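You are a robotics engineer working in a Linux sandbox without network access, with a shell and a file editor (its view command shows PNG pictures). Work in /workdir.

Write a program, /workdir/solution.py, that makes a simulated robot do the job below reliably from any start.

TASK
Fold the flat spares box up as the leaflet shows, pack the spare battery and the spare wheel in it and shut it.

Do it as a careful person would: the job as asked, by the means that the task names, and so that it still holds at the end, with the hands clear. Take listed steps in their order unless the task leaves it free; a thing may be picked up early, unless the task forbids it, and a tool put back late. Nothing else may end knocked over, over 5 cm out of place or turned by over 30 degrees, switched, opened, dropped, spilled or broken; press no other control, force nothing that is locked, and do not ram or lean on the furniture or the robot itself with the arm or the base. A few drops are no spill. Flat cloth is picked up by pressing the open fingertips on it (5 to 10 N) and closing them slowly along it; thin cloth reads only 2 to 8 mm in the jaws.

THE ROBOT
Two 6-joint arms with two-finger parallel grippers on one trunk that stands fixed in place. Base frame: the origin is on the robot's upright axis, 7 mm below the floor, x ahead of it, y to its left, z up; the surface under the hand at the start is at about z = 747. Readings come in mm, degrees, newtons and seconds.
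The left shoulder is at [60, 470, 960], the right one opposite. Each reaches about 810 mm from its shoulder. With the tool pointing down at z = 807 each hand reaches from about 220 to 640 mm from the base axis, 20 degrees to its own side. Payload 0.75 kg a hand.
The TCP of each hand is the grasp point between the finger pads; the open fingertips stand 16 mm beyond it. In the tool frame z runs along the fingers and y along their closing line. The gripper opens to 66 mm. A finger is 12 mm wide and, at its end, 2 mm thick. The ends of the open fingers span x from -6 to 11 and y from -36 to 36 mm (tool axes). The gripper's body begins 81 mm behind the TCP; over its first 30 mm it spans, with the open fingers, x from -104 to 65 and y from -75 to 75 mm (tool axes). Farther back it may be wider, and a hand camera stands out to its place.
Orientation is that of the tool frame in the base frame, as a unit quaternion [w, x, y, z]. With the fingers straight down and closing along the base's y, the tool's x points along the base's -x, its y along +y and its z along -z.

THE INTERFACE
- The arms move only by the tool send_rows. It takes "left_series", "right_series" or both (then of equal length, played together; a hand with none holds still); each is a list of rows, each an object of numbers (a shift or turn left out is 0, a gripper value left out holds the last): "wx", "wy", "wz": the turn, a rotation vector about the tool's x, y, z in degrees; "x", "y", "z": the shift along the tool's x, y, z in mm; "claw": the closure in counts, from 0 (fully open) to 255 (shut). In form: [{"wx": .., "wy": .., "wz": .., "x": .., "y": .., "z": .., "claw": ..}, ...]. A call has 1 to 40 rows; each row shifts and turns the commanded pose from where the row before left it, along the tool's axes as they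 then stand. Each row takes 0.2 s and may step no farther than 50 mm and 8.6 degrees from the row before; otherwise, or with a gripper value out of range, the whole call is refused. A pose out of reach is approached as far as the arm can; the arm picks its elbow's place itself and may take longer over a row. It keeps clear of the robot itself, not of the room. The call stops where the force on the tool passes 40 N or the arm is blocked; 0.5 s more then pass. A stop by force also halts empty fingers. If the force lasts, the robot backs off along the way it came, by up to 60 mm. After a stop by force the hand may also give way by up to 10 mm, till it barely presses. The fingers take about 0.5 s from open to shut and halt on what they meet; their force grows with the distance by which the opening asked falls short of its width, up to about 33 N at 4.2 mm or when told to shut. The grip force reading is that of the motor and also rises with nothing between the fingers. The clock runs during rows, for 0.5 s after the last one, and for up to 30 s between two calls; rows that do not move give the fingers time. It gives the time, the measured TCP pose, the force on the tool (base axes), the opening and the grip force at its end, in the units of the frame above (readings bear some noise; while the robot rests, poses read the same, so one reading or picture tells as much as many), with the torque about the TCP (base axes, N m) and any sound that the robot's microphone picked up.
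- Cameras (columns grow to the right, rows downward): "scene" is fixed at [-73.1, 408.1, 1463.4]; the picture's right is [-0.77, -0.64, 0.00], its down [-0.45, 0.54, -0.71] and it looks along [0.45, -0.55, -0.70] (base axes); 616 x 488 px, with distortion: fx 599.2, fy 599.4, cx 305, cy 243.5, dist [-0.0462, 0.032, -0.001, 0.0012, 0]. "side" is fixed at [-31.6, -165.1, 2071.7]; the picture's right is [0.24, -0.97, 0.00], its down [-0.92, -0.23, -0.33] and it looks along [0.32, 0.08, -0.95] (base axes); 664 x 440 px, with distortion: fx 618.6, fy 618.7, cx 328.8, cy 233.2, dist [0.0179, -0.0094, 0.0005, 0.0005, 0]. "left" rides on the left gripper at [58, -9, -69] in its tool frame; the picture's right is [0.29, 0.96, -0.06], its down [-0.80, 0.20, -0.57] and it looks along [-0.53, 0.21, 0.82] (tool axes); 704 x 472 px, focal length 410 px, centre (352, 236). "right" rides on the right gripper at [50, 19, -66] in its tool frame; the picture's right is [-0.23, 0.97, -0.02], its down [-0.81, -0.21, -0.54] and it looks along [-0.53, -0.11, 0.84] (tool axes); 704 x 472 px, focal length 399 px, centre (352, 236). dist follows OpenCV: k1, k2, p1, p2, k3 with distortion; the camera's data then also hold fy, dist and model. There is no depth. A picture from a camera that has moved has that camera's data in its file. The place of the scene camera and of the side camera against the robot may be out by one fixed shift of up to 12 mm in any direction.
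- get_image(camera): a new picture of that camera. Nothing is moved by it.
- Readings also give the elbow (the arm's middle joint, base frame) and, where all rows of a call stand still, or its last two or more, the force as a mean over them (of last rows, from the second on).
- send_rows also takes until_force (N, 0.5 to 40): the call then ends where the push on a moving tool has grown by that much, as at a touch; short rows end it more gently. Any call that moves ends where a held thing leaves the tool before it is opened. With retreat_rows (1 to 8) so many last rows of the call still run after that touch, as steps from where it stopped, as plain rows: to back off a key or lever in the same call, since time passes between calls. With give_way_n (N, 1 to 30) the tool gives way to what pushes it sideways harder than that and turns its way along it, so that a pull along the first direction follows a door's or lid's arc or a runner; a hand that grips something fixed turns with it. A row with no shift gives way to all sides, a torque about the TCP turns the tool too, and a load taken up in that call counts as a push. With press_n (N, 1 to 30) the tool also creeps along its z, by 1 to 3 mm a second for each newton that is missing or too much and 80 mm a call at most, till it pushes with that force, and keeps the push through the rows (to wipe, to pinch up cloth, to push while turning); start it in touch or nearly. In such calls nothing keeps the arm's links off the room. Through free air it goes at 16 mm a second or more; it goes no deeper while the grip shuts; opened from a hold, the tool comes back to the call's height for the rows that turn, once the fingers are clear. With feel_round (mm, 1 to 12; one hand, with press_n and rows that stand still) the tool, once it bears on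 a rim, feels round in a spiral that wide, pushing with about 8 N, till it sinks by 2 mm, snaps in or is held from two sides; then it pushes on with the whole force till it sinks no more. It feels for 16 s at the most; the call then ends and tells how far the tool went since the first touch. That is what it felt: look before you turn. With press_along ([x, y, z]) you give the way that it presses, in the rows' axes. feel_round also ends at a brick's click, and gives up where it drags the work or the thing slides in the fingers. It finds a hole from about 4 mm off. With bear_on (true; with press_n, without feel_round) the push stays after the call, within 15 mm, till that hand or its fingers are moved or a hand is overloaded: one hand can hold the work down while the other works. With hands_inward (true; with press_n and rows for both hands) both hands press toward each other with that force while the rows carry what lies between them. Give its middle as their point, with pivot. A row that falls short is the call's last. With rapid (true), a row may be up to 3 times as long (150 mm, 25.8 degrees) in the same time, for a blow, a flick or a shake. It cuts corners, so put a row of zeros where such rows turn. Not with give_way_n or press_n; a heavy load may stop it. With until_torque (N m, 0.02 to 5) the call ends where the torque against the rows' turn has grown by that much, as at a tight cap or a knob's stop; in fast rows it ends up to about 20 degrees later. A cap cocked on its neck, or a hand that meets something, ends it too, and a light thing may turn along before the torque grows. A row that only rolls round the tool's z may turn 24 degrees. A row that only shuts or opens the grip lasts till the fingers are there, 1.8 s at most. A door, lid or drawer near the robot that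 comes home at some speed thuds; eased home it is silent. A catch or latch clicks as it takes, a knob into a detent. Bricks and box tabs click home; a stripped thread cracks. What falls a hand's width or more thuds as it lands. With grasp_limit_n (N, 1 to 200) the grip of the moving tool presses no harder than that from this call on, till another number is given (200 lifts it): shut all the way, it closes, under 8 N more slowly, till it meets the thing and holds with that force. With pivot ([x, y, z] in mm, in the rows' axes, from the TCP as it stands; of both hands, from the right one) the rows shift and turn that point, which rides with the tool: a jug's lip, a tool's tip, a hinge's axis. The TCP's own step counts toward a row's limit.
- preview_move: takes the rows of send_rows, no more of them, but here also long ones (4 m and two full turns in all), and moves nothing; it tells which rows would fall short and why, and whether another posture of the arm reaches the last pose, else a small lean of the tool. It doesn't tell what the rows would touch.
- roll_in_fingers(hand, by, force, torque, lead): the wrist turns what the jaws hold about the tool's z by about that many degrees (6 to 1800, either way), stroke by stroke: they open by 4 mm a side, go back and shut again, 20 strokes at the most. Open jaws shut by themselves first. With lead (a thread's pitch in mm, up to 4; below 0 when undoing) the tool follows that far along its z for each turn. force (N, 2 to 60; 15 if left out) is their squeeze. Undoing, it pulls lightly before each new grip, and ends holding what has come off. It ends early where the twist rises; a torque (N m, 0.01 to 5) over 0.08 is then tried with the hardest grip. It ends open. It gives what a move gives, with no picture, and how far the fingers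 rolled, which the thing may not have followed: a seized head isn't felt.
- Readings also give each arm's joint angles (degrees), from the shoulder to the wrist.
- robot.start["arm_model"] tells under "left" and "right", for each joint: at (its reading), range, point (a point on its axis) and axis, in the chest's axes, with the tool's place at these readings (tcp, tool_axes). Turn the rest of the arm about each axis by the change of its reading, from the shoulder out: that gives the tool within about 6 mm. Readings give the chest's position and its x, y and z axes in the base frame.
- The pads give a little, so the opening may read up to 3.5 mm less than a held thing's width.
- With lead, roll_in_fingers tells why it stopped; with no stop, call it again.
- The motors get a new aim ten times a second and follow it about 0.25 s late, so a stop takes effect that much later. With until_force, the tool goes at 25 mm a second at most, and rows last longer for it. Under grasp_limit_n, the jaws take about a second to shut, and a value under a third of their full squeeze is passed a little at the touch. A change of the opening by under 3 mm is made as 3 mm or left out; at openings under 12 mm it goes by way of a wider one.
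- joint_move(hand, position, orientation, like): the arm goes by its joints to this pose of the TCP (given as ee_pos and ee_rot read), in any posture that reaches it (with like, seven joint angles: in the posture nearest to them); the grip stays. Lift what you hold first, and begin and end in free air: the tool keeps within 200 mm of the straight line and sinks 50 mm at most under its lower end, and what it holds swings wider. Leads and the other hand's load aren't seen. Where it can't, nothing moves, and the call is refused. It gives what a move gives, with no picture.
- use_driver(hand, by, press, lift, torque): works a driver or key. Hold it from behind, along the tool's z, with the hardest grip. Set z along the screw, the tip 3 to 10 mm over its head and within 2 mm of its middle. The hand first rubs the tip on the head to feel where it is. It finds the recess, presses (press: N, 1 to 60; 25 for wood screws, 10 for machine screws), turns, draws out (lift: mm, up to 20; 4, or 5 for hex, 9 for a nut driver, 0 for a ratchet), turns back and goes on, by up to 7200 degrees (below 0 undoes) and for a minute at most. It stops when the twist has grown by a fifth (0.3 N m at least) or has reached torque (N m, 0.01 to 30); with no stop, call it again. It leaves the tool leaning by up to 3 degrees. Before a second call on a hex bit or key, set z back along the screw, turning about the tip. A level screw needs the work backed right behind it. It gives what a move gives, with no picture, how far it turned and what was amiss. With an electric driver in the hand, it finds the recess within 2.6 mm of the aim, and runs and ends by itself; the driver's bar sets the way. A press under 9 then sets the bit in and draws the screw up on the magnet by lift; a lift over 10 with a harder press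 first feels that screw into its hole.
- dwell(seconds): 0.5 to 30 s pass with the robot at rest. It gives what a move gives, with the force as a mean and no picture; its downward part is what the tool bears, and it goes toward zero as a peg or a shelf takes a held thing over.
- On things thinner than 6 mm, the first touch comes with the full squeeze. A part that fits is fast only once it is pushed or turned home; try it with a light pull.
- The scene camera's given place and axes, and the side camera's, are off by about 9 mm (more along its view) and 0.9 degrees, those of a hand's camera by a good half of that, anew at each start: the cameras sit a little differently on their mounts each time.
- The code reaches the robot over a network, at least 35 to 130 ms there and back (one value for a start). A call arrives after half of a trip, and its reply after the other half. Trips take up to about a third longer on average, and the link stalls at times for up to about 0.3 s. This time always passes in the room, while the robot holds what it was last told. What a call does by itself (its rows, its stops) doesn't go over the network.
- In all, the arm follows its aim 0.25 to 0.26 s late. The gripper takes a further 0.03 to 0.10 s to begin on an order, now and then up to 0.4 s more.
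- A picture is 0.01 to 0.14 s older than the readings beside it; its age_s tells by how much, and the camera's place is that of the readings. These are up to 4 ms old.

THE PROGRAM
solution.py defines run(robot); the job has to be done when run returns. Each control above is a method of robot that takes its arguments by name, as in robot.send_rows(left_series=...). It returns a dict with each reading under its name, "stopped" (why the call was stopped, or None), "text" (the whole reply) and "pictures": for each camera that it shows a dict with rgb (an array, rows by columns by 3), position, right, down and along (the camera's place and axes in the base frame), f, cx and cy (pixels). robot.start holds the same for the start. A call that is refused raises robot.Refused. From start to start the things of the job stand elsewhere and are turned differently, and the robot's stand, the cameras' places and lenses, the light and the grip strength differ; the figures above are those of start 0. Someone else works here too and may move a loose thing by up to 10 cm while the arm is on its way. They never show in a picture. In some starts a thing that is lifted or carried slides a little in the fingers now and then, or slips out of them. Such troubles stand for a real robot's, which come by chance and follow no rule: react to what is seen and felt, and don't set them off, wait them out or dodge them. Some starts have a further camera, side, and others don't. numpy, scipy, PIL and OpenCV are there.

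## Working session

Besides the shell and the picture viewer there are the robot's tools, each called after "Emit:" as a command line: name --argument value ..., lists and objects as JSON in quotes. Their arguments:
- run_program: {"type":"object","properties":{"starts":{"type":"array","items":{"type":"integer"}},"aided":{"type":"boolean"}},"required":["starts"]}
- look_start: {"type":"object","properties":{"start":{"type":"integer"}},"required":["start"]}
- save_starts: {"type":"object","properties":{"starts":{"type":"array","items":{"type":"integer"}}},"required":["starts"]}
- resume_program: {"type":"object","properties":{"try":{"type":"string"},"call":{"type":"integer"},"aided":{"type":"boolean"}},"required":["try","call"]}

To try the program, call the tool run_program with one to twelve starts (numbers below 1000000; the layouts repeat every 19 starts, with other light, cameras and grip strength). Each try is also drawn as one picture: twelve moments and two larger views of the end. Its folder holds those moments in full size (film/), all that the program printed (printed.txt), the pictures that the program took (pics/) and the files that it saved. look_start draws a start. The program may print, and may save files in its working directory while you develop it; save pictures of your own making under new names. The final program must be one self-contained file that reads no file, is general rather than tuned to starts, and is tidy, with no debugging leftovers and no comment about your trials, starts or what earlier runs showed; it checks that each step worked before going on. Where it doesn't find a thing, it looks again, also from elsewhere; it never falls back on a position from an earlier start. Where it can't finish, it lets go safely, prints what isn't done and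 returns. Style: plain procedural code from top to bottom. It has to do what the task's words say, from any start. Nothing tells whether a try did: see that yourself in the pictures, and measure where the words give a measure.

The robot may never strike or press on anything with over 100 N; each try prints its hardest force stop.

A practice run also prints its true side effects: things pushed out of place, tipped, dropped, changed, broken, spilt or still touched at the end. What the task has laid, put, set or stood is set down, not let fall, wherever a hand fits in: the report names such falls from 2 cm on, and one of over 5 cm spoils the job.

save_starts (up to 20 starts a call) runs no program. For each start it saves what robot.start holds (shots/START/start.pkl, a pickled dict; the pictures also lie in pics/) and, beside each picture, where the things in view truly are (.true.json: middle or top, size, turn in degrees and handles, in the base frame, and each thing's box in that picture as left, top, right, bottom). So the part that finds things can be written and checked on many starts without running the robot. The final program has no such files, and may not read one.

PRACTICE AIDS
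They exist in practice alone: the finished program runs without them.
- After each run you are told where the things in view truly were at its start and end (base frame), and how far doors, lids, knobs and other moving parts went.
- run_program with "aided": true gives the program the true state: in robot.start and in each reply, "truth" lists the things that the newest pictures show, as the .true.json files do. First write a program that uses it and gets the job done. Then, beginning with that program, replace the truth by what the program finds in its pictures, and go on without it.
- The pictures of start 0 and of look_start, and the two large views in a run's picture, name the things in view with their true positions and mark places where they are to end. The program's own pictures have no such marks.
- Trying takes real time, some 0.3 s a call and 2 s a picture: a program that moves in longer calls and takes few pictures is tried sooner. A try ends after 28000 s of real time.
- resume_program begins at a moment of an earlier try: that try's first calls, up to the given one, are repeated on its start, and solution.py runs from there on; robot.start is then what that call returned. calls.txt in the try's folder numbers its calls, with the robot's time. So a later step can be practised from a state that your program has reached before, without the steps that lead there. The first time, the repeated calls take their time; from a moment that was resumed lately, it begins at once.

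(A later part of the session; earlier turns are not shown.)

```bash
cd /workdir && ls && wc -l src/*.py && cat src/work.py
```

```text
build.py
cams0.pkl
cams1.pkl
fit0.py
fit1.py
fit2.py
fit3.py
fit4.py
fit5.py
fit6.py
geo0.py
it0.py
it1.py
lib.py
m.png
mkmark.py
mont.py
mv.py
old
pics
plat.py
reach1.py
runs
shots
solution.py
src
start0
summ.py
top.py
tr.sh
truthgeo.pkl
   92 src/dev.py
  116 src/kin.py
  162 src/model.py
  201 src/motion.py
  242 src/vision.py
  678 src/work.py
 1491 total


# ---------------------------------------------------------------- looking

# Ways of holding a hand's camera to the box: lean toward the shoulder, lean away from the robot, turn, distance.
VIEWS = [(10, 10, 0, 300), (0, 0, 80, 300), (25, 0, -80, 300), (35, 10, 0, 240), (20, -25, 150, 280)]


def view_from(hand, target, lean, pitch, yaw, distance):
    """Take a picture of a point with a hand's camera, from as near as the arm can get."""
    s, mount = MIRROR[hand], state[hand]["mount"]
    R = rx(s * lean) @ ry(pitch) @ rz(s * yaw) @ DOWN
    best = pose(R, target - R @ (mount[:3, 3] + unit(mount[:3, 2] - 0.15 * mount[:3, 1]) * distance))
    choices = [best] + line(best, pose(R, rest_pose(hand)[:3, 3]), 10)
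    travel(hand, next((T for T in choices if reachable(hand, T, 5)), rest_pose(hand)), OPEN)
    learn(hand)
    return take(hand)


def look(hand, y):
    """Measure the box and its creases anew, looking at the place y on its middle line."""
    loosen("box", [8, 8, 0, 2])
    for way in VIEWS[:2][::1 if hand == "left" else -1]:
        if fit_box(view_from(hand, apply(box_pose(), (0, y, 20)), *way)):
            return
    loosen("box", [35, 35, 0, 8])
    raise RuntimeError("the box is not seen where it should be")


def find_items():
    missing = set(ITEMS)
    for x, y in ((400, 210), (350, 40), (350, 360), (560, 280)):
        view = view_from("left", vec(x, y, table_z()), 0, 15, 0, 400)
        missing = {item for item in missing if not spot(view, item)}
        if not missing:
            return
    travel("left", rest_pose("left"))
    for view in map(take, state["fixed"]):
        missing = {item for item in missing if not spot(view, item)}
    check(not missing, "the %s cannot be seen" % " and the ".join(missing))


# ---------------------------------------------------------------- handling

def crease_frame(name, along=0.0):
    """On a crease: x toward the parent panel, z out of that panel's inner face."""
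    parent, point, out, _ = PANELS[name]
    side = np.cross(EZ, -out)
    return panels_now()[parent] @ pose(np.c_[-out, side, EZ], point + np.abs(side) * along)


def facing(C, way):
    """Which way round a tool that closes across a crease has its camera toward the given side."""
    return -np.sign(C[:3, 1] @ way)


def jaws(C, point, tilt, flip, gap=0.0, finger=0, lean=0.0):
    """Fingers closing across a crease, with the inner (-1) or outer (1) fingertip or their middle (0) at a point."""
    R = ry(tilt) @ rx(lean * flip) @ rz(90 * flip) @ DOWN
    return C @ tool_at(np.asarray(point, float), R, TIP + EY * finger * flip * gap / 2)


def fingertips(hand, point, lean, yaw=-90, by_corner=True):
    """The shut fingertips at a point, with the tool leaning toward its own end of the box."""
    s = MIRROR[hand]
    R = rz(box_place()[2]) @ rx(s * lean) @ rz(s * yaw) @ DOWN
    return tool_at(point, R, TIP - 5 * EX * np.sign(R[2, 0]) * by_corner)


def arrive(hand, T, gap, hover=60, close=8):
    travel(hand, shifted(T, EZ * hover), gap)
    move(hand, shifted(T, EZ * close), step=15)
    settle(hand, 0.7)
    move(hand, T, step=4)


def stay(hand, rows, gap=None, push=(0, 0, 0), **options):
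    follow(hand, [state[hand]["want"]] * rows, gap, push, **options)


def shift_hand(hand, shift, step=15.0, **options):
    move(hand, shifted(state[hand]["want"], shift), step=step, **options)


def swing(hand, C, degrees, step=7.0):
    """Turn a hand about a crease, in the sense that folds it."""
    turns = np.linspace(0, degrees, int(abs(degrees) / step) + 2)[1:]
    follow(hand, [about(C[:3, 3], C[:3, 1] * a) @ state[hand]["want"] for a in turns])


def check_grip(hand, least, most, what):
    check(least < gap_now(hand) < most, "the %s hand has no hold of the %s" % (hand, what))


def let_go(hand, gap=32, back=50):
    state[hand]["grip"] = None
    stay(hand, 2, gap, grasp_limit_n=200)
    shift_hand(hand, -back * state[hand]["want"][:3, 2])


def withdraw(hand):
    ease(hand)
    shift_hand(hand, EZ * max(0, table_z() + 110 - apply(state[hand]["want"], TIP)[2]))
    travel(hand, rest_pose(hand))


def hold_down(hand, y, force, lean=20, yaw=-90):
    arrive(hand, fingertips(hand, apply(box_pose(), (0, y, CARD)), lean, yaw), 0, 90)
    stay(hand, 2, push=-EZ * force)


def grip_wall(hand, wall, along, camera, lean=0.0):
    C = crease_frame(wall, along)
    thickness = 9.7 if wall == "front" else CARD
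    arrive(hand, jaws(C, ((thickness - CARD) / 2, 0, 18), 0, facing(C, camera), lean=lean), 46, 70, 38)
    stay(hand, 4, 0)
    check_grip(hand, thickness / 3, thickness + 4, wall + " wall")
    state[hand]["grip"] = inv(box_pose()) @ state[hand]["want"]


def put_box(hand, place, pitch=0.0, force=3.0):
    """Move the gripped box over the table, tipped up by pitch on its front edge."""
    start = box_pose()
    state["x"][AT["box"][[0, 1, 3]]] = place
    fix("pitch", pitch)
    goal = box_pose()
    count = len(line(start, goal, 10)) + int(np.linalg.norm(turn_vector((inv(start) @ goal)[:3, :3])) / 3)
    path = [between(start, goal, (k + 1) / count, FRONT_EDGE) @ state[hand]["grip"] for k in range(count)]
    follow(hand, path, push=-EZ * force)


def hold_front_wall():
    if state["left"]["grip"] is None:
        withdraw("right")
        look("left", 40)
        grip_wall("left", "front", 0, -EX)


def box_is_at(place, slack):
    return np.all(np.abs(box_place() - place) < slack)


def pressing_path(hand, point, start, goal):
    """Poses of a fingertip that presses on one point of the sliding blank, as far as the hand can follow it."""
    reach = apply(start, point) - SHOULDER[hand]
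    R = rz(np.degrees(np.arctan2(reach[1], reach[0]))) @ ry(-np.interp(np.hypot(*reach[:2]), [450, 700], [12, 40])) @ DOWN
    path = []
    for t in np.linspace(0, 1, 30):
        place = apply(between(start, goal, t, np.zeros(3)), point)
        T = tool_at(place, R, TIP + 5 * EX)
        if not reachable(hand, T) or place[0] < NEAREST:
            break
        path.append(T)
    return path


def slide_blank(place):
    """Press on the flat blank with both hands and slide it toward a place."""
    start, goal = box_pose(), pose(rz(place[2]), (*place[:2], table_z()))
    paths = {}
    for hand, y in (("right", -110), ("left", 175)):
        path = max((pressing_path(hand, (x, y, CARD), start, goal) for x in (30, 0, 70, -35, -70)), key=len)
        if len(path) > 5:
            paths[hand] = path
    check(paths, "neither hand reaches the blank")
    count = min(map(len, paths.values()))
    withdraw("left")
    for hand, path in paths.items():
        arrive(hand, path[0], 0, 80, 10)
        stay(hand, 1, push=-EZ * 8)
    part = (count - 1) / 29
    change = (place - box_place()) * part
    state["x"][AT["box"][[0, 1, 3]]] += 0.85 * change
    loosen("box", np.insert(change, 2, 0) / 4)
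    play({hand: plan_for(hand, path[:count], push=-EZ * 8) for hand, path in paths.items()})
    play({hand: plan_for(hand, line(path[count - 1], shifted(path[count - 1], EZ * 60), 15)) for hand, path in paths.items()})
    withdraw("left")


def drag_box(wall, place):
    grip_wall("right", wall, -30, -EY)
    put_box("right", place)
    let_go("right", 46)


def item_pose(place, height):
    return tool_at(vec(*place[:2], table_z() + height + 4), rz(place[2]) @ DOWN)


def ground_under(place):
    return CARD * np.all(np.abs(apply(inv(box_pose()), (*place[:2], table_z()))[:2]) < 92)


def carry(item, goal, clearance):
    """Take an item across its width with the left hand, carry it low and set it down."""
    for hover in (130, 60):
        travel("left", item_pose(state["items"][item], hover), OPEN)
        learn("left")
        check(spot(take("left"), item), "the %s is no longer where it was" % item)
    place = state["items"][item]
    arrive("left", item_pose(place, ground_under(place)), OPEN, 55, 22)
    stay("left", 6, 0, grasp_limit_n=18)
    check_grip("left", 12, 60, item)
    move("left", item_pose(place, clearance), item_pose(goal, clearance), item_pose(goal, 12), step=20, carrying=True)
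    move("left", item_pose(goal, ground_under(goal) - miss("left")[2] / 2), step=4, carrying=True)
    check_grip("left", 12, 60, item)
    let_go("left", min(OPEN, gap_now("left") + 18), 70)


# ---------------------------------------------------------------- folding
# Folded card springs back by two fifths, so each crease is bent well past its angle and held there for a while.

def pinch_ear(side):
    """With one fingertip on the flat side wall, catch the end of its back ear with the other and bend it up a little."""
    ear, out = side + " back ear", PANELS[side + " side"][2]
    C = crease_frame(ear, -5 * out[0])

    def at(tilt, gap):
        return jaws(C, (6.5, 0, 1.5), tilt, facing(C, out), gap, -1)

    arrive("right", at(-2.6, OPEN), OPEN)
    stay("right", 1, push=-EZ * 10)
    expect(ear, 23, 10)
    follow("right", [at(-2.6, 64)] + [at(-2.6, 62)] * 4, 50, -EZ * 10, grasp_limit_n=6)
    check_grip("right", 53, OPEN, ear)
    follow("right", [at(tilt, 60.5) for tilt in np.linspace(0, 52, 20)], 50, -EZ * 10)
    follow("right", [at(52, OPEN)] * 2, OPEN, grasp_limit_n=200)
    move("right", shifted(at(52, OPEN), EZ * 15), shifted(at(0, OPEN), EZ * 70), step=12)


def lift_by_ear(side):
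    """Take the raised ear across its width and tilt the side wall off the table by it."""
    wall = side + " side"
    C = crease_frame(wall, -93 - 28 * cos(angle(side + " back ear")))

    def at(tilt, height=0.0):
        return jaws(C @ pose(ry(tilt)), (-24.6, 0, 3.5 + height), 0, facing(C, -EY))

    start = max(0.0, angle(wall))
    arrive("right", at(start), 60)
    stay("right", 6, 0, grasp_limit_n=22)
    check_grip("right", 36, 47, side + " back ear")
    expect(wall, 26, 10)
    loosen(side + " back ear", 4)
    follow("right", [at(tilt) for tilt in np.linspace(start, 56, 20)], 0, -EZ * 3)
    wait(2)
    follow("right", [at(tilt) for tilt in (50, 44, 38, 33)])
    follow("right", [at(33, height) for height in (2, 5, 8)], 56, grasp_limit_n=200)
    move("right", at(33, 40), at(0, 70), step=12)


def fold_up(name, width, along, top, seconds, camera=-EY, lean=0.0):
    """Get the right hand's outer finger under a panel's free edge and fold the panel over between the fingers."""
    on_table = angle("pitch") < 1
    C = crease_frame(name, along) @ pose(p=EZ * (0 if on_table else -8))
    start = angle(name)
    depth = min(21 if start < 40 else 14, apply(C, ry(start) @ (-width * EX))[2] - table_z() - 2.5)

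    def span(slant):
        return (depth * cos(slant) + CARD) / sin(slant) - 0.1 * depth

    def at(fold, tilt, gap):
        point = ry(fold) @ vec(-width, 0, -1.5) + ry(tilt) @ vec(0.1 * depth, 0, -depth)
        return jaws(C, point, tilt, facing(C, camera), gap, 1, lean)

    slant = max(33, start)
    tilt, gap = start - slant, span(slant)
    if on_table:
        arrive("right", shifted(at(start, tilt, gap + 14), -7 * C[:3, 0]), gap + 14)
    else:
        arrive("right", shifted(at(start, tilt, 2 * gap - OPEN), -3 * C[:3, 0]), OPEN, 70, 25)
        gaps = np.linspace(OPEN, gap + 4, 4)[1:]
        follow("right", [at(start, tilt, 2 * gap - g) for g in gaps], gaps)
    expect(name, 0.58 * top, 22)
    follow("right", [at(start, tilt, gap)] * 3, 0, grasp_limit_n=9)
    for parts, squeeze in zip(np.linspace(0, 1, 17)[1:].reshape(4, 4), (12, 16, 20, 28)):
        tilts = tilt + (top - 84 - tilt) * np.minimum(1.3 * parts, 1)
        slants = np.interp(parts, [0, 0.3, 1], [slant, slant + 6, 84])
        path = [at(s + t, t, span(s)) for s, t in zip(slants, tilts)]
        follow("right", path, 0, -EZ * 3 * on_table, grasp_limit_n=squeeze)
    wait(seconds)
    swing("right", C, -0.41 * top, 10)
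    let_go("right")


def press_over(wall, top):
    """Press a standing side wall far down into the box with the right hand's fingertips."""
    C = crease_frame(wall, -50)

    def at(fold):
        return fingertips("right", apply(C, ry(fold) @ vec(-38, 0, -2)), 15, by_corner=False)

    start = angle(wall) - 25
    arrive("right", at(start), 0)
    expect(wall, 0.59 * top, 5)
    for ear in ("front ear", "back ear"):
        expect(wall.replace("side", ear), -15, 12)
    follow("right", [at(fold) for fold in np.linspace(start, 130, 9)])
    for fold in (138, (138 + top) / 2, top, top, top):
        insist("right", at(fold))
        if fold == top:
            wait(3)
    ease("right")
    follow("right", [at(fold) for fold in np.linspace(top, 65, 9)])
    shift_hand("right", EZ * 50)


def turn_ear_in(hand, ear):
    C = crease_frame(ear)
    up, out = C[:3, 1] * np.sign(C[2, 1]), C[:3, :3] @ ry(angle(ear)) @ -EX
    arrive(hand, tool_at(C[:3, 3] + 33 * out + 10 * up, np.c_[out, np.cross(out, up), -up]), 36, 50, 20)
    stay(hand, 4, 0)
    start = angle(ear)
    loosen(ear, 10)
    check_grip(hand, 1, 6, ear)
    expect(ear, 85, 30)
    swing(hand, C, 150 - start, 8)
    wait(6)
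    swing(hand, C, -64, 9)
    let_go(hand)


def tip_onto_front():
    """Tip the box onto its front panel, held flat, so that the panel afterward stands off the table."""
    C = crease_frame("front")
    withdraw("left")
    grip_wall("right", "near side", -65, -EY, 10)
    hold_down("left", 115, 12, 30, 90)
    expect("front", 12, 5)
    swing("right", C, -29, 2)
    wait(8)
    swing("right", C, 12, 3)
    shift_hand("left", EZ * 90)
    swing("right", C, 17, 3)
    let_go("right", 40)
    withdraw("right")


def roll_front():
    """Raise the front wall with one finger of the left hand, roll its inner part over and squeeze the two together."""
    C = crease_frame("front")
    flip = facing(C, -EX)

    def at(point, tilt, gap):
        return jaws(C, point, tilt, flip, gap, -1)

    def rolled(front, roll):
        return ry(front - 90) @ (vec(np.interp(roll, [30, 70], [0, -9]), 0, 48) + ry(roll) @ vec(-3, 0, 42))

    front, roll = angle("front"), angle("rim") + angle("inner")
    for name in ("front", "rim", "inner"):
        expect(name, 90, 30)
    if front + roll < 40:
        slope, roll = front + roll / 2, 0
        arrive("left", at((-125, 0, 5), -40, 0), 0)
        move("left", at(ry(slope) @ vec(-96, 0, -14), -40, 0), step=8)
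        folds = np.linspace(slope, 90, 15)[1:]
        gaps = np.interp(folds, [35, 80], [0, 58])
        follow("left", [at(ry(f) @ vec(-90, 0, np.interp(f, [slope, 50], [-14, -3])), np.interp(f, [slope, 90], [-40, -25]), g)
                        for f, g in zip(folds, gaps)], gaps)
    else:
        roll = min(roll, 96)
        arrive("left", at(rolled(front, roll - 25), -25, 58), 58, 40)
        follow("left", [at(rolled(f, r), -25, 58) for f, r in np.linspace((front, roll - 25), (90, roll), 10)])
    follow("left", [at(rolled(90, r), -25, 58) for r in np.arange(roll, 97, 4)])
    for roll, tilt, out in ((110, -25, 8), (125, -25, 6), (140, -18, 4), (155, -10, 3)):
        point = vec(6.7 - out, 0, 48) + ry(roll) @ vec(-1.5, 0, 35)
        gap = (point[0] + 1.5 + out) / cos(tilt)
        move("left", at(point, tilt, gap), gap=gap, step=5, push=-EZ * 8 * sin(roll))
    move("left", jaws(C, (11, 0, 14), 0, flip), jaws(C, (11, 0, 3), 0, flip), gap=27, step=4)
    follow("left", [jaws(C, (3.3, 0, 4), 0, flip)] * 5, 0)
    wait(3)
    let_go("left", 32, 70)


def press_rim(along):
    """Press on the rolled front wall until both tabs have clicked into the floor."""
    point = apply(crease_frame("front", along), (4.5, 0, 51.5))
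    arrive("left", fingertips("left", point, 5, 0, by_corner=False), 0, 30)
    for force in (10, 18, 26, 30):
        stay("left", 6, push=-EZ * force)
    wait(4)
    shift_hand("left", EZ * 50)


def behind_lid(opening, bent):
    """The right fingertips behind the lid, which has turned by opening in all and by at least bent at its own crease."""
    lid = max(bent, opening - 90)
    reach = np.interp(opening, [60, 90], [168, 60])
    point = ry(opening - lid) @ (-48.2 * EX + ry(lid) @ vec(-reach, 0, -1.5))
    return fingertips("right", apply(crease_frame("back"), point), 48, by_corner=opening < 138)


def push_lid(start, end, bent):
    follow("right", [behind_lid(a, bent) for a in np.linspace(start, end, int(abs(end - start) / 3) + 2)])


def get_behind_lid():
    """Hold the box by its front and put the right fingertips behind the lid; gives the opening that they stand at."""
    hold_front_wall()
    put_box("left", SHUTTING_PLACE)
    opening, bent = angle("back") + angle("lid"), max(0.0, angle("lid"))
    under, touching = behind_lid(max(15, opening - 12), bent), behind_lid(max(35, opening), bent)
    if opening < 27:
        put_box("left", SHUTTING_PLACE, 18)
    travel("right", shifted(under, (0, -60, 60)), 0)
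    move("right", shifted(under, (0, -60, 0)), under, touching, step=10)
    put_box("left", SHUTTING_PLACE, force=8)
    return max(35, opening)


def tuck_flap(deeper):
    """Hold the lid nearly shut with one finger, bend its flap in with the other, and press the lid home."""
    def at(ajar, reach, tilt):
        C = crease_frame("front")
        return jaws(C, vec(193.2, 0, 48.2) + ry(ajar) @ vec(deeper - reach, 0, 1.5), -tilt, facing(C, -EX), 40, -1)

    travel("left", shifted(at(18, 166 + deeper, 28), EZ * 75), 40)
    settle("left")
    move("left", at(18, 166 + deeper, 28), step=8)
    stop = fingertips("right", apply(crease_frame("back"), (-1.5, 0, 40)), 35)
    move("right", shifted(state["right"]["want"], (0, -75, 10)), shifted(stop, -EY * 12), step=12)
    settle("right")
    move("right", stop, step=4)
    y = box_place()[1]
    for stage in ((18, 158, 28), (18, 152, 28), (18, 147, 28), (17, 147, 28), (13, 147, 30), (9, 147, 32), (8, 147, 32),
                  (8, 150, 22), (8, 152, 10), (8, 152, 0)):
        state["x"][AT["box"][1]] = y + miss("right")[1]
        insist("left", at(*stage))
        check(miss("left")[2] - state["left"]["lead"][2] < 8, "the flap has caught on the front wall")
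    follow("left", [at(ajar, 152, 0) for ajar in np.linspace(7, 0.5, 7)], push=-EZ * 8)
    wait(4)
    ease("left")
    shift_hand("left", EZ * 80)
    shift_hand("right", (0, -40, 60))


# ---------------------------------------------------------------- the steps
# Each step looks first. It gives True if its work is done, and otherwise does the next piece of it.
# Places (x, y, turn) are where the hands have room for that work, clear of the robot's own stand.

NEAREST = 262
SIDE_PLACES = {"far": vec(312, -150, 0), "near": vec(393, -110, -7)}
FOLDING_PLACE = vec(345, 10, 0)
SHUTTING_PLACE = vec(355, 95, 0)
PARKING = [vec(430, 295, 0), vec(520, 295, 0), vec(345, 338, 0), vec(570, 230, 0)]
PACKED_AT = {"battery": (22, 24, 0), "wheel": (-30, -32, 0)}


def find_box():
    """Find the flat blank, and from its outline learn the errors of the cameras and of the arms' joints."""
    for hand in HANDS:
        travel(hand, rest_pose(hand), OPEN)
        settle(hand)
        fit_fingers(take(hand))
    views = [take(name) for name in state["fixed"]]
    check(find_blank(views) > 0.2, "the flat box cannot be seen")
    for view in views:
        fit_flat(view, 30, 4.5)
    for hand, y in (("right", -20), ("left", 90)):
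        fits = 0
        for way in VIEWS:
            view = view_from(hand, apply(box_pose(), (0, y, 0)), *way)
            fit_fingers(view)
            fits += fit_flat(view, *((45, 7.5) if fits < 2 else (15, 3)))
        travel(hand, rest_pose(hand))
        check(fits >= 3, "the %s camera does not see the flat box well" % hand)
    return True


def clear_the_way():
    find_items()
    for item, other in (ITEMS, ITEMS[::-1]):
        x, y, _ = state["items"][item]
        if x < 545 and y < (320 if abs(x - FOLDING_PLACE[0]) < 65 else 275):
            carry(item, next(p for p in PARKING if np.linalg.norm((p - state["items"][other])[:2]) > 80), 28)
            return False
    withdraw("left")
    return True


def raise_side(side):
    wall, place = side + " side", SIDE_PLACES[side]
    look("right", -60)
    if angle(wall) > 68:
        return True
    if side == "far" and angle(wall) < 15 and not box_is_at(place, (14, 55, 5)):
        slide_blank(place)
    elif side == "near" and not box_is_at(place, (12, 45, 5)):
        drag_box("far side", place)
    elif angle(wall) > 15:
        fold_up(wall, 48, 40 * (side == "near"), 134, 8)
    elif angle(side + " back ear") > 14:
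        lift_by_ear(side)
    else:
        pinch_ear(side)
    return False


def square_side(side):
    wall = side + " side"
    look("right", -60)
    if not box_is_at(FOLDING_PLACE, (12, 14, 4)):
        drag_box("far side", FOLDING_PLACE)
    elif angle(wall) > 85:
        return True
    else:
        hold_down("left", 55, 14)
        press_over(wall, 152)
        withdraw("left")
    return False


def fold_front_ear(side):
    ear = side + " front ear"
    withdraw("right")
    look("left", 70)
    if angle(ear) > 75:
        return True
    hold_down("right", -60, 10)
    turn_ear_in("left", ear)
    return False


def lock_front():
    withdraw("right")
    look("left", 70)
    closed = angle("front") > 80 and angle("rim") + angle("inner") > 150
    if closed and state["clicks"] >= 2:
        return True
    if closed:
        hold_down("right", -50, 14)
        press_rim(0)
    elif angle("front") + (angle("rim") + angle("inner")) / 2 < 8:
        tip_onto_front()
    else:
        state["clicks"] = 0
        hold_down("right", -50, 18)
        roll_front()
    return False


def fold_back_ear(side):
    ear = side + " back ear"
    hold_front_wall()
    put_box("left", FOLDING_PLACE, force=8)
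    look("right", -90)
    if angle(ear) > 75:
        return True
    turn_ear_in("right", ear)
    return False


def fold_lid_edge(name):
    """Tip the box up by its front, so that a finger fits under the lid, and fold a wing or the flap."""
    x, along, top, camera, lean, enough = {"far wing": (320, -10, 138, -EY, 18, 76), "near wing": (360, -10, 138, -EY, 15, 76),
                                           "flap": (360, 0, 120, -EX, 0, 60)}[name]
    hold_front_wall()
    if angle("pitch") < 1 or abs(box_place()[0] - x) > 15:
        travel("right", rest_pose("right"))
        put_box("left", (x, 0, 0), 25)
        expect("pitch", 23, 1.5)
        expect("back", -3, 1.5)
        expect("lid", -3, 2)
    look("right", -230)
    if angle(name) > enough:
        return True
    fold_up(name, 39.5, along, top, 5 if name == "flap" else 14, camera, lean)
    for part in ("pitch", "back", "lid"):
        loosen(part, 1.5)
    return False


def raise_back():
    withdraw("right")
    if state["left"]["grip"] is None:
        look("left", -20)
        if angle("back") > 27:
            return True
    opening = get_behind_lid()
    expect("back", 42, 15)
    expect("lid", 0, 4)
    push_lid(opening, 106, 0)
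    wait(6)
    push_lid(106, 28, 0)
    shift_hand("right", (0, -60, 0))
    let_go("left")
    return False


def pack(item):
    withdraw("right")
    look("left", 0)
    find_items()
    goal = vec(*apply(box_pose(), PACKED_AT[item])[:2], box_place()[2])
    if np.linalg.norm((state["items"][item] - goal)[:2]) < 20:
        return True
    carry(item, goal, 60)
    return False


def shut_lid():
    withdraw("right")
    look("left", 0)
    if angle("back") + angle("lid") > 176:
        return True
    bent = max(0.0, angle("lid"))
    opening = get_behind_lid()
    for name in ("back", "lid"):
        expect(name, 90, 25)
    expect("flap", 88, 10)
    push_lid(opening, 115, bent)
    C = crease_frame("front")
    flip = facing(C, -EX)
    state["left"]["grip"] = None
    follow("left", [jaws(C, (-1.5, 0, 18), 0, flip, gap, 1) for gap in (14, 20, 26)], (14, 20, 26))
    follow("left", [jaws(C, (-2, 0, min(z, 36)), tilt, flip, 26, 1) for z, tilt in np.linspace((18, 0), (50, -48), 12)])
    push_lid(115, 155, bent)
    shift_hand("left", (0, 50, 5), 10)
    shift_hand("left", (0, 0, 120), 20)
    tuck_flap(0)
    return False


STEPS = [("find the box", find_box), ("clear a place for folding", clear_the_way),
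         ("raise the far side", raise_side, "far"), ("raise the near side", raise_side, "near"),
         ("keep the place clear", clear_the_way),
         ("square the near side", square_side, "near"), ("square the far side", square_side, "far"),
         ("fold the near front ear", fold_front_ear, "near"), ("fold the far front ear", fold_front_ear, "far"),
         ("roll and lock the front wall", lock_front),
         ("fold the near back ear", fold_back_ear, "near"), ("fold the far back ear", fold_back_ear, "far"),
         ("fold the far wing", fold_lid_edge, "far wing"), ("fold the near wing", fold_lid_edge, "near wing"),
         ("fold the flap", fold_lid_edge, "flap"), ("raise the back wall", raise_back),
         ("pack the battery", pack, "battery"), ("pack the wheel", pack, "wheel"), ("shut the lid", shut_lid)]


def back_off():
    """Set the box down, open both hands and draw them clear."""
    for hand in HANDS[::-1]:
        for _ in range(3):
            try:
                ease(hand)
                if hand == "left" and state[hand]["grip"] is not None:
                    put_box(hand, box_place())
                if state[hand]["want"][2, 3] < table_z() + 250:
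                    let_go(hand, min(OPEN, gap_now(hand) + 24) if gap_now(hand) > 1 else 0)
                withdraw(hand)
                break
            except (RuntimeError, state["robot"].Refused):
                state[hand]["grip"] = None
    fix("pitch", 0)
    loosen("box", [12, 12, 0, 4])


def see_through(title, step, *arguments):
    faults = 0
    for _ in range(14):
        try:
            if step(*arguments):
                return True
        except (RuntimeError, state["robot"].Refused) as fault:
            print("Trying to %s: %s." % (title, fault))
            back_off()
            faults += 1
            if faults > 5:
                break
    return False


def run(robot):
    begin(robot)
    for number, step in enumerate(STEPS):
        if not see_through(*step):
            back_off()
            print("Not done: " + ", ".join(title for title, *_ in STEPS[number:]) + ".")
            return
    withdraw("left")
    print("The box is folded, packed and shut.")
```

```bash
cd /workdir && cat src/kin.py src/model.py src/motion.py
```

```text
import re

import numpy as np
import cv2
from scipy.spatial.transform import Rotation

HANDS = ("left", "right")
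MIRROR = {"left": -1.0, "right": 1.0}
SHOULDER = {"left": np.array([60.0, 470.0, 960.0]), "right": np.array([60.0, -470.0, 960.0])}
UPPER_ARM = np.array([59.55, 0.0, 300.0])
FOREARM = 300.0
WRIST_TO_TCP = 199.8
JOINT_LOW = np.array([-175.0, -30.0, 27.0, -175.0, -105.0, -175.0])
JOINT_HIGH = np.array([175.0, 70.0, 178.0, 175.0, 126.0, 175.0])
EX, EY, EZ = np.eye(3)
DOWN = np.diag([-1.0, 1.0, -1.0])


def vec(*values):
    return np.array(values, float)


def sin(degrees):
    return np.sin(np.radians(degrees))


def cos(degrees):
    return np.cos(np.radians(degrees))


def unit(v):
    return v / np.linalg.norm(v)


def turn(rotvec):
    """Rotation matrix of a rotation vector in degrees."""
    return cv2.Rodrigues(np.radians(np.asarray(rotvec, float)))[0]


def turn_vector(R):
    return Rotation.from_matrix(R).as_rotvec(degrees=True)


def rx(a):
    return turn(EX * a)


def ry(a):
    return turn(EY * a)


def rz(a):
    return turn(EZ * a)


def pose(R=np.eye(3), p=(0.0, 0.0, 0.0)):
    T = np.eye(4)
    T[:3, :3] = R
    T[:3, 3] = p
    return T


def inv(T):
    return pose(T[:3, :3].T, -T[:3, :3].T @ T[:3, 3])


def apply(T, points):
    return np.asarray(points, float) @ T[:3, :3].T + T[:3, 3]


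def about(point, rotvec):
    """The motion that turns about an axis through a point."""
    R = turn(rotvec)
    return pose(R, point - R @ point)


def arm_chain(hand, q):
    """Tool pose, joint axes and points on them for six joint angles."""
    s = MIRROR[hand]
    R1 = rz(s * q[0])
    elbow = SHOULDER[hand] + R1 @ ry(q[1]) @ UPPER_ARM
    R3 = R1 @ ry(q[1] + q[2])
    wrist = elbow + FOREARM * R3[:, 2]
    R5 = R3 @ rz(s * q[3]) @ ry(q[4])
    R6 = R5 @ rz(s * q[5])
    axes = np.array([s * EZ, R1[:, 1], R1[:, 1], s * R3[:, 2], R5[:, 1], s * R5[:, 2]])
    points = np.array([SHOULDER[hand], SHOULDER[hand], elbow, wrist, wrist, wrist])
    return pose(R6, wrist + WRIST_TO_TCP * R6[:, 2]), axes, points


def joints_for(hand, T):
    """Elbow-up joint angles for a tool pose, or None if it is too far."""
    s = MIRROR[hand]
    w = T[:3, 3] - WRIST_TO_TCP * T[:3, 2] - SHOULDER[hand]
    reach, upper = np.linalg.norm(w), np.linalg.norm(UPPER_ARM)
    if reach >= upper + FOREARM:
        return None
    azimuth = np.degrees(np.arctan2(w[1], w[0]))
    slope = np.degrees(np.arctan2(np.hypot(w[0], w[1]), w[2]))
    a = np.degrees(np.arccos((upper ** 2 + reach ** 2 - FOREARM ** 2) / (2 * upper * reach)))
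    b = np.degrees(np.arccos((FOREARM ** 2 + reach ** 2 - upper ** 2) / (2 * FOREARM * reach)))
    shoulder = slope - a - np.degrees(np.arctan2(UPPER_ARM[0], UPPER_ARM[2]))
    W = (rz(azimuth) @ ry(slope + b)).T @ T[:3, :3]
    roll, bend, spin = np.degrees([np.arctan2(W[1, 2], W[0, 2]), np.arccos(np.clip(W[2, 2], -1, 1)),
                                   np.arctan2(W[2, 1], -W[2, 0])])
    return vec(s * azimuth, shoulder, slope + b - shoulder, s * roll, bend, s * spin)


def reachable(hand, T, margin=3.0):
    q = joints_for(hand, T)
    return q is not None and bool(np.all(q > JOINT_LOW + margin) and np.all(q < JOINT_HIGH - margin))


def read_pose(reply, hand):
    w, x, y, z = reply[hand + "_ee_rot"]
    return pose(Rotation.from_quat([x, y, z, w]).as_matrix(), reply[hand + "_ee_pos"])


# ---------------------------------------------------------------- the box and the fingers
# Box frame: origin under the middle of the floor panel, y toward the front wall, z up.

CARD = 3.0
FRONT_EDGE = vec(0, 98, 0)


def both_sides(half):
    return half + [(-x, y) for x, y in reversed(half)]


def make_panels():
    """name -> (parent, point on the crease, way that the flat panel points, outline)."""
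    panels = {
        "floor": (None, (0, 0), EY, both_sides([(91.5, 96.6), (91.5, -96.6)])),
        "front": ("floor", (0, 96.6), EY, both_sides([(93, 144.6), (93, 101), (91.3, 96.6)])),
        "rim": ("front", (0, 144.6), EY, both_sides([(88.7, 151.3), (88.7, 144.6)])),
        "inner": ("rim", (0, 151.3), EY, both_sides(
            [(32.8, 197.4), (34.8, 200.4), (65.9, 200.4), (67.9, 197.4), (85.8, 197.4), (88.7, 151.3)])),
        "back": ("floor", (0, -96.6), -EY, both_sides([(91.5, -96.6), (91.5, -144.8)])),
        "lid": ("back", (0, -144.8), -EY, both_sides([(87.3, -144.8), (87.3, -328)])),
        "flap": ("lid", (0, -328), -EY, both_sides([(82.3, -328), (70.4, -367.4)])),
    }
    for side, s in (("near", -1), ("far", 1)):
        for name, parent, (x, y), out, outline in (
                ("side", "floor", (91.5, 0), s * EX, [(91.5, 93), (139.5, 93), (139.5, -93), (91.5, -93)]),
                ("front ear", side + " side", (116, 93), EY,
                 [(94.7, 93), (94.7, 153), (127.6, 153), (137.6, 133), (137.6, 93)]),
                ("back ear", side + " side", (116, -93), -EY,
                 [(137.6, -93), (137.6, -128.3), (127.6, -148.6), (94.7, -148.6), (94.7, -93)]),
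                ("wing", "lid", (87.3, -236), s * EX,
                 [(87.3, -150.3), (94.4, -152), (102.2, -157), (109.6, -164.7), (118, -177.1), (126.9, -194.6),
                  (126.9, -305.6), (87.3, -321.2)])):
            panels[side + " " + name] = (parent, (s * x, y), out, [(s * u, v) for u, v in outline][::s])
    return {name: (parent, vec(*point, CARD / 2), out, np.array(outline, float))
            for name, (parent, point, out, outline) in panels.items()}


PANELS = make_panels()
CREASES = list(PANELS)[1:]
SLOTS = [np.array([(s * 32.1, 87.8), (s * 68.6, 87.8), (s * 68.6, 92.3), (s * 32.1, 92.3)][::s]) for s in (1, -1)]


def inside(outline, points):
    a, b = outline, np.roll(outline, -1, 0)
    x, y = points[:, :1], points[:, 1:2]
    crossing = a[:, 0] + (y - a[:, 1]) * (b[:, 0] - a[:, 0]) / (b[:, 1] - a[:, 1] + 1e-9)
    return (((a[:, 1] > y) != (b[:, 1] > y)) & (x < crossing)).sum(1) % 2 == 1


def make_edge_points():
    """Points along all outlines: panel number, place, outward normal, and whether the card is cut there."""
    rows = []
    for number, outline in [*enumerate(p[3] for p in PANELS.values()), (0, SLOTS[0]), (0, SLOTS[1])]:
        for a, b in zip(outline, np.roll(outline, -1, 0)):
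            count = int(np.linalg.norm(b - a) / 4)
            along = unit(b - a)
            rows += [(number, *(a + (b - a) * (k + 0.5) / count), 0, -along[1], along[0], 0) for k in range(count)]
    rows = np.array(rows)
    beyond = rows[:, 1:3] + 0.8 * rows[:, 4:6]
    joined = np.any([inside(p[3], beyond) & (rows[:, 0] != k) for k, p in enumerate(PANELS.values())], axis=0)
    return rows[:, 0].astype(int), rows[:, 1:4], rows[:, 4:7], ~joined


EDGE_PANEL, EDGE_POINT, EDGE_NORMAL, EDGE_CUT = make_edge_points()

TIP = vec(3.4, 0.0, 16.2)
FINGER = np.array([(-1.6, 0, 16.2), (8.4, 0, 16.2), (-1.6, 1.5, 16.2), (8.4, 1.5, 16.2),
                   (-16.6, 4.2, -25), (15.3, 4.2, -25), (-16.6, 20.1, -25), (16.4, 20.1, -25)])
OPEN = 66.0
ITEMS = ("battery", "wheel")
ITEM_HEIGHT = 19.0


def panel_poses(box, angles):
    """For each panel, the map from its place in the flat blank to the room."""
    poses = {"floor": box}
    for name, angle in zip(CREASES, angles):
        parent, point, out, _ = PANELS[name]
        poses[name] = poses[parent] @ about(point, vec(out[1], -out[0], 0) * angle)
    return poses


# ---------------------------------------------------------------- what is known
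# One Gaussian estimate holds the box, its creases, and the errors of the joints and the cameras.

def make_layout():
    spreads = {"box": [100, 100, 12, 30], "pitch": [0.01], "shake": [0.1] * 3 + [0.4] * 3}
    spreads.update({name: [0.01] for name in CREASES})
    for hand in HANDS:
        spreads[hand + " joints"] = [1.0, 0.6, 0.6, 2.5, 1.5, 3.0]
        spreads[hand] = [0.5] * 3 + [6.0] * 3
    for camera in ("scene", "side"):
        spreads[camera] = [1.0] * 3 + [12.0] * 3
    ends = np.cumsum([len(s) for s in spreads.values()])
    places = {name: np.arange(end - len(s), end) for (name, s), end in zip(spreads.items(), ends)}
    return places, np.concatenate(list(spreads.values()))


AT, SPREAD = make_layout()
AT_CREASES = np.concatenate([AT[name] for name in CREASES])
state = {}


def box_pose(x=None):
    x = state["x"] if x is None else x
    px, py, pz, yaw = x[AT["box"]]
    return pose(rz(yaw), (px, py, pz)) @ about(FRONT_EDGE, -EX * x[AT["pitch"][0]])


def panels_now(x=None):
    x = state["x"] if x is None else x
    return panel_poses(box_pose(x), x[AT_CREASES])


def angle(name):
    return float(state["x"][AT[name][0]])


def table_z():
    return state["x"][AT["box"][2]]


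def box_place():
    """The box's x, y and turn."""
    return state["x"][AT["box"][[0, 1, 3]]]


def loosen(name, spread):
    """Note that a part of the estimate may have changed by about so much."""
    state["P"][AT[name], AT[name]] += np.square(spread)


def expect(name, value, spread):
    state["x"][AT[name]] = value
    loosen(name, spread)


def fix(name, value):
    """Set a part of the estimate anew, with no tie to the rest."""
    k = AT[name]
    state["x"][k], state["P"][k], state["P"][:, k] = value, 0, 0
    state["P"][k, k] = SPREAD[k] ** 2


def true_tool(hand, read, joints, x):
    """Where the tool is, given where it is read."""
    return arm_chain(hand, joints + x[AT[hand + " joints"]])[0] @ inv(arm_chain(hand, joints)[0]) @ read


def read_joints(hand):
    return np.delete(state["reply"][hand + "_joint angles"], 2)


def tool_now(hand):
    return true_tool(hand, read_pose(state["reply"], hand), read_joints(hand), state["x"])


def gap_now(hand):
    return state["reply"][hand + "_finger_gap"]


# ---------------------------------------------------------------- moving
# The joints stick and sag, so each aim is set beyond the wanted angle by the joint's dead band.

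GIVE = vec(0.35, 0.22, 0.25, 0.5, 0.45, 0.5)


def check(condition, fault):
    if not condition:
        raise RuntimeError(fault)


def command(control, **arguments):
    """Call one of the robot's controls and count the clicks that it heard."""
    reply = getattr(state["robot"], control)(**arguments)
    state["clicks"] += "".join(re.findall(r"heard: .*", reply["text"])).count("click")
    return reply


def wait(seconds):
    state["reply"] = command("dwell", seconds=seconds)


def gravity_load(hand, q):
    T, axes, points = arm_chain(hand, q)
    masses = ((1, 0.3 * points[1] + 0.7 * points[2]), (2, 0.45 * points[2] + 0.55 * points[3]),
              (5, apply(T, (-8, 0, -110))))
    return sum(0.00785 * (np.cross(p - points, -EZ) * axes).sum(1) * (np.arange(6) <= link) for link, p in masses)


def between(T0, T1, t, point=TIP):
    """The pose a part t of the way, with a point of the tool going straight."""
    R = T0[:3, :3] @ turn(turn_vector(T0[:3, :3].T @ T1[:3, :3]) * t)
    return pose(R, apply(T0, point) * (1 - t) + apply(T1, point) * t - R @ point)


def line(T0, T1, step):
    swing = np.linalg.norm(turn_vector(T0[:3, :3].T @ T1[:3, :3]))
    length = np.linalg.norm(apply(T1, TIP) - apply(T0, TIP))
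    count = int(max(1, np.ceil(length / step), np.ceil(swing / min(6.0, step * 0.7))))
    return [between(T0, T1, (k + 1) / count) for k in range(count)]


def aim_for(hand, q, push):
    arm = state[hand]
    T, axes, points = arm_chain(hand, q)
    load = gravity_load(hand, q)
    give = GIVE * (np.cross(apply(T, TIP) - points, push) * axes).sum(1) / 1000
    band = vec(0.14, 0.42, 0.28, 0.08, 0.16, 0.16) + vec(0, 0.09, 0.04, 0, 0, 0) * np.abs(load)
    band[:3] += arm["trim"][:3]
    return arm_chain(hand, q - state["x"][AT[hand + " joints"]] - (0.15 + arm["trim"][3]) * load + band * arm["way"] + give)[0]


def plan_for(hand, path, gap=None, push=(0, 0, 0), from_reading=False):
    """The aims and gaps that take a hand through true poses. gap and push (N) are one value or one for each pose."""
    arm = state[hand]
    gaps = np.broadcast_to(arm["gap"] if gap is None else gap, len(path))
    at = joints_for(hand, tool_now(hand) if from_reading else arm["want"])
    plan = []
    for T, g, force in zip(path, gaps, np.broadcast_to(push, (len(path), 3))):
        q = joints_for(hand, T)
        check(q is not None and at is not None, "the %s hand cannot reach its work" % hand)
        moves = np.abs(q - at) > 0.04
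        arm["way"] = np.where(moves, np.sign(q - at), arm["way"])
        at = np.where(moves, q, at)
        plan.append((shifted(aim_for(hand, q, force), arm["lead"]), float(g)))
    arm["want"], arm["gap"] = path[-1], plan[-1][1]
    return plan


def in_short_steps(start, plan):
    steps = []
    for aim, gap in plan:
        step = inv(start) @ aim
        count = int(max(np.linalg.norm(step[:3, 3]) / 48, np.linalg.norm(turn_vector(step[:3, :3])) / 8.4)) + 1
        steps += [(between(start, aim, (k + 1) / count, np.zeros(3)), gap) for k in range(count)]
        start = aim
    return steps


def row_to(hand, aim, gap):
    step = inv(state[hand]["aim"]) @ aim
    state[hand]["aim"] = aim
    values = [*step[:3, 3], *turn_vector(step[:3, :3]), np.clip(255 * (1 - gap / OPEN), 0, 255)]
    return dict(zip(("x", "y", "z", "wx", "wy", "wz", "claw"), map(float, values)))


def take_aim_as_read(hand):
    state[hand]["aim"] = read_pose(state["reply"], hand)
    state[hand]["doubt"] += np.diag([8.0] * 3 + [1.0] * 3 + [0.0] * 4) ** 2


def play(plans, carrying=False, **options):
    """Move one or both hands. Card that leaves the fingers is no fault unless a thing is being carried."""
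    while any(plans.values()):
        plans = {hand: in_short_steps(state[hand]["aim"], plan) for hand, plan in plans.items() if plan}
        count = min(40, max(map(len, plans.values())))
        rows = {hand + "_series": [row_to(hand, *plan[min(k, len(plan) - 1)]) for k in range(count)]
                for hand, plan in plans.items()}
        reply = state["reply"] = command("send_rows", **rows, **options)
        let_slip = re.search(r"stopped in row (\d+).*held thing left", reply["text"])
        if let_slip and not carrying:
            for hand in HANDS:
                plans[hand] = plans.get(hand, [])[int(let_slip[1]) - 1:] or [(state[hand]["aim"], state[hand]["gap"])]
                take_aim_as_read(hand)
            continue
        astray = [hand for hand in HANDS if reply["stopped"] or hand + " hand out of reach" in reply["text"]]
        for hand in astray:
            take_aim_as_read(hand)
            state[hand].update(want=tool_now(hand), lead=np.zeros(3))
        if astray:
            raise RuntimeError(reply["stopped"] or "the %s hand fell short" % astray[0])
        plans = {hand: plan[count:] for hand, plan in plans.items()}


def follow(hand, path, gap=None, push=(0, 0, 0), from_reading=False, **options):
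    play({hand: plan_for(hand, path, gap, push, from_reading)}, **options)


def path_through(hand, poses, step):
    path = [state[hand]["want"]]
    for T in poses:
        path += line(path[-1], T, step)
    return path[1:]


def move(hand, *poses, step=30.0, gap=None, **options):
    follow(hand, path_through(hand, poses, step), gap, **options)


def travel(hand, goal, gap=None):
    """Go straight to a pose through free air, turning the way that the joints allow."""
    start = state[hand]["want"]
    q0, q1 = joints_for(hand, start), joints_for(hand, goal)
    check(q0 is not None and q1 is not None, "the %s hand cannot reach its work" % hand)
    stops = [tool_at(apply(between(start, goal, t), TIP), arm_chain(hand, q0 + (q1 - q0) * t)[0][:3, :3]) for t in (0.33, 0.67)]
    move(hand, *stops, goal, gap=gap)


def miss(hand):
    return apply(tool_now(hand), TIP) - apply(state[hand]["want"], TIP)


def learn(hand):
    """From where the hand came to rest in free air, correct what is known of its command, dead bands and sag."""
    arm, T = state[hand], tool_now(hand)
    q = joints_for(hand, arm["want"])
    _, axes, points = arm_chain(hand, q)
    J = np.vstack([np.radians(np.cross(axes, T[:3, 3] - points)).T, axes.T])
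    error = np.r_[T[:3, 3] - arm["want"][:3, 3], turn_vector(T[:3, :3] @ arm["want"][:3, :3].T)]
    H = np.c_[np.eye(6), -(J * arm["way"])[:, :3], J @ gravity_load(hand, q)]
    P = arm["doubt"] + np.diag([0.5] * 3 + [0.05] * 3 + [0.005, 0.02, 0.01, 0.002]) ** 2
    gain = P @ H.T @ np.linalg.inv(H @ P @ H.T + np.diag([0.7] * 3 + [0.2] * 3) ** 2)
    change = gain @ error
    arm["doubt"] = P - gain @ H @ P
    arm["aim"] = pose(turn(change[3:6]) @ arm["aim"][:3, :3], arm["aim"][:3, 3] + change[:3])
    arm["trim"] = np.clip(arm["trim"] + change[6:], [-0.1, -0.4, -0.3, -0.06], [0.15, 0.4, 0.3, 0.06])


def settle(hand, tolerance=1.0):
    """In free air, bring the hand closer to where it is wanted."""
    for _ in range(4):
        learn(hand)
        if np.abs(miss(hand)).max() < tolerance:
            break
        follow(hand, [state[hand]["want"]] * 2, from_reading=True)


def insist(hand, T, **options):
    """Against a load, aim beyond a pose by as much as the hand now falls short."""
    state[hand]["lead"] = np.clip(state[hand]["lead"] - 0.8 * miss(hand), -14, 14)
    move(hand, T, T, step=4, **options)


def ease(hand):
    state[hand]["lead"] = np.zeros(3)


def tool_at(point, R, tool_point=TIP):
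    return pose(R, point - R @ tool_point)


def shifted(T, shift):
    return pose(p=shift) @ T


def rest_pose(hand):
    return pose(DOWN, (340, -MIRROR[hand] * 420, 1040))


def begin(robot):
    start = robot.start
    state.update(robot=robot, reply=start, x=np.zeros(len(SPREAD)), P=np.diag(SPREAD ** 2), clicks=0, items={},
                 fixed=[name for name in ("scene", "side") if name in start["pictures"]])
    state["x"][AT["box"][2]] = 742.0
    for hand in HANDS:
        T = read_pose(start, hand)
        state[hand] = dict(aim=pose(DOWN, T[:3, 3] + 6.5 * EZ), want=T, way=np.zeros(6), trim=np.zeros(4), lead=np.zeros(3), gap=OPEN, grip=None,
                           doubt=np.diag([2.0] * 3 + [0.2] * 3 + [0.03, 0.15, 0.08, 0.02]) ** 2,
                           mount=inv(T) @ given_camera(start["pictures"][hand]))
```

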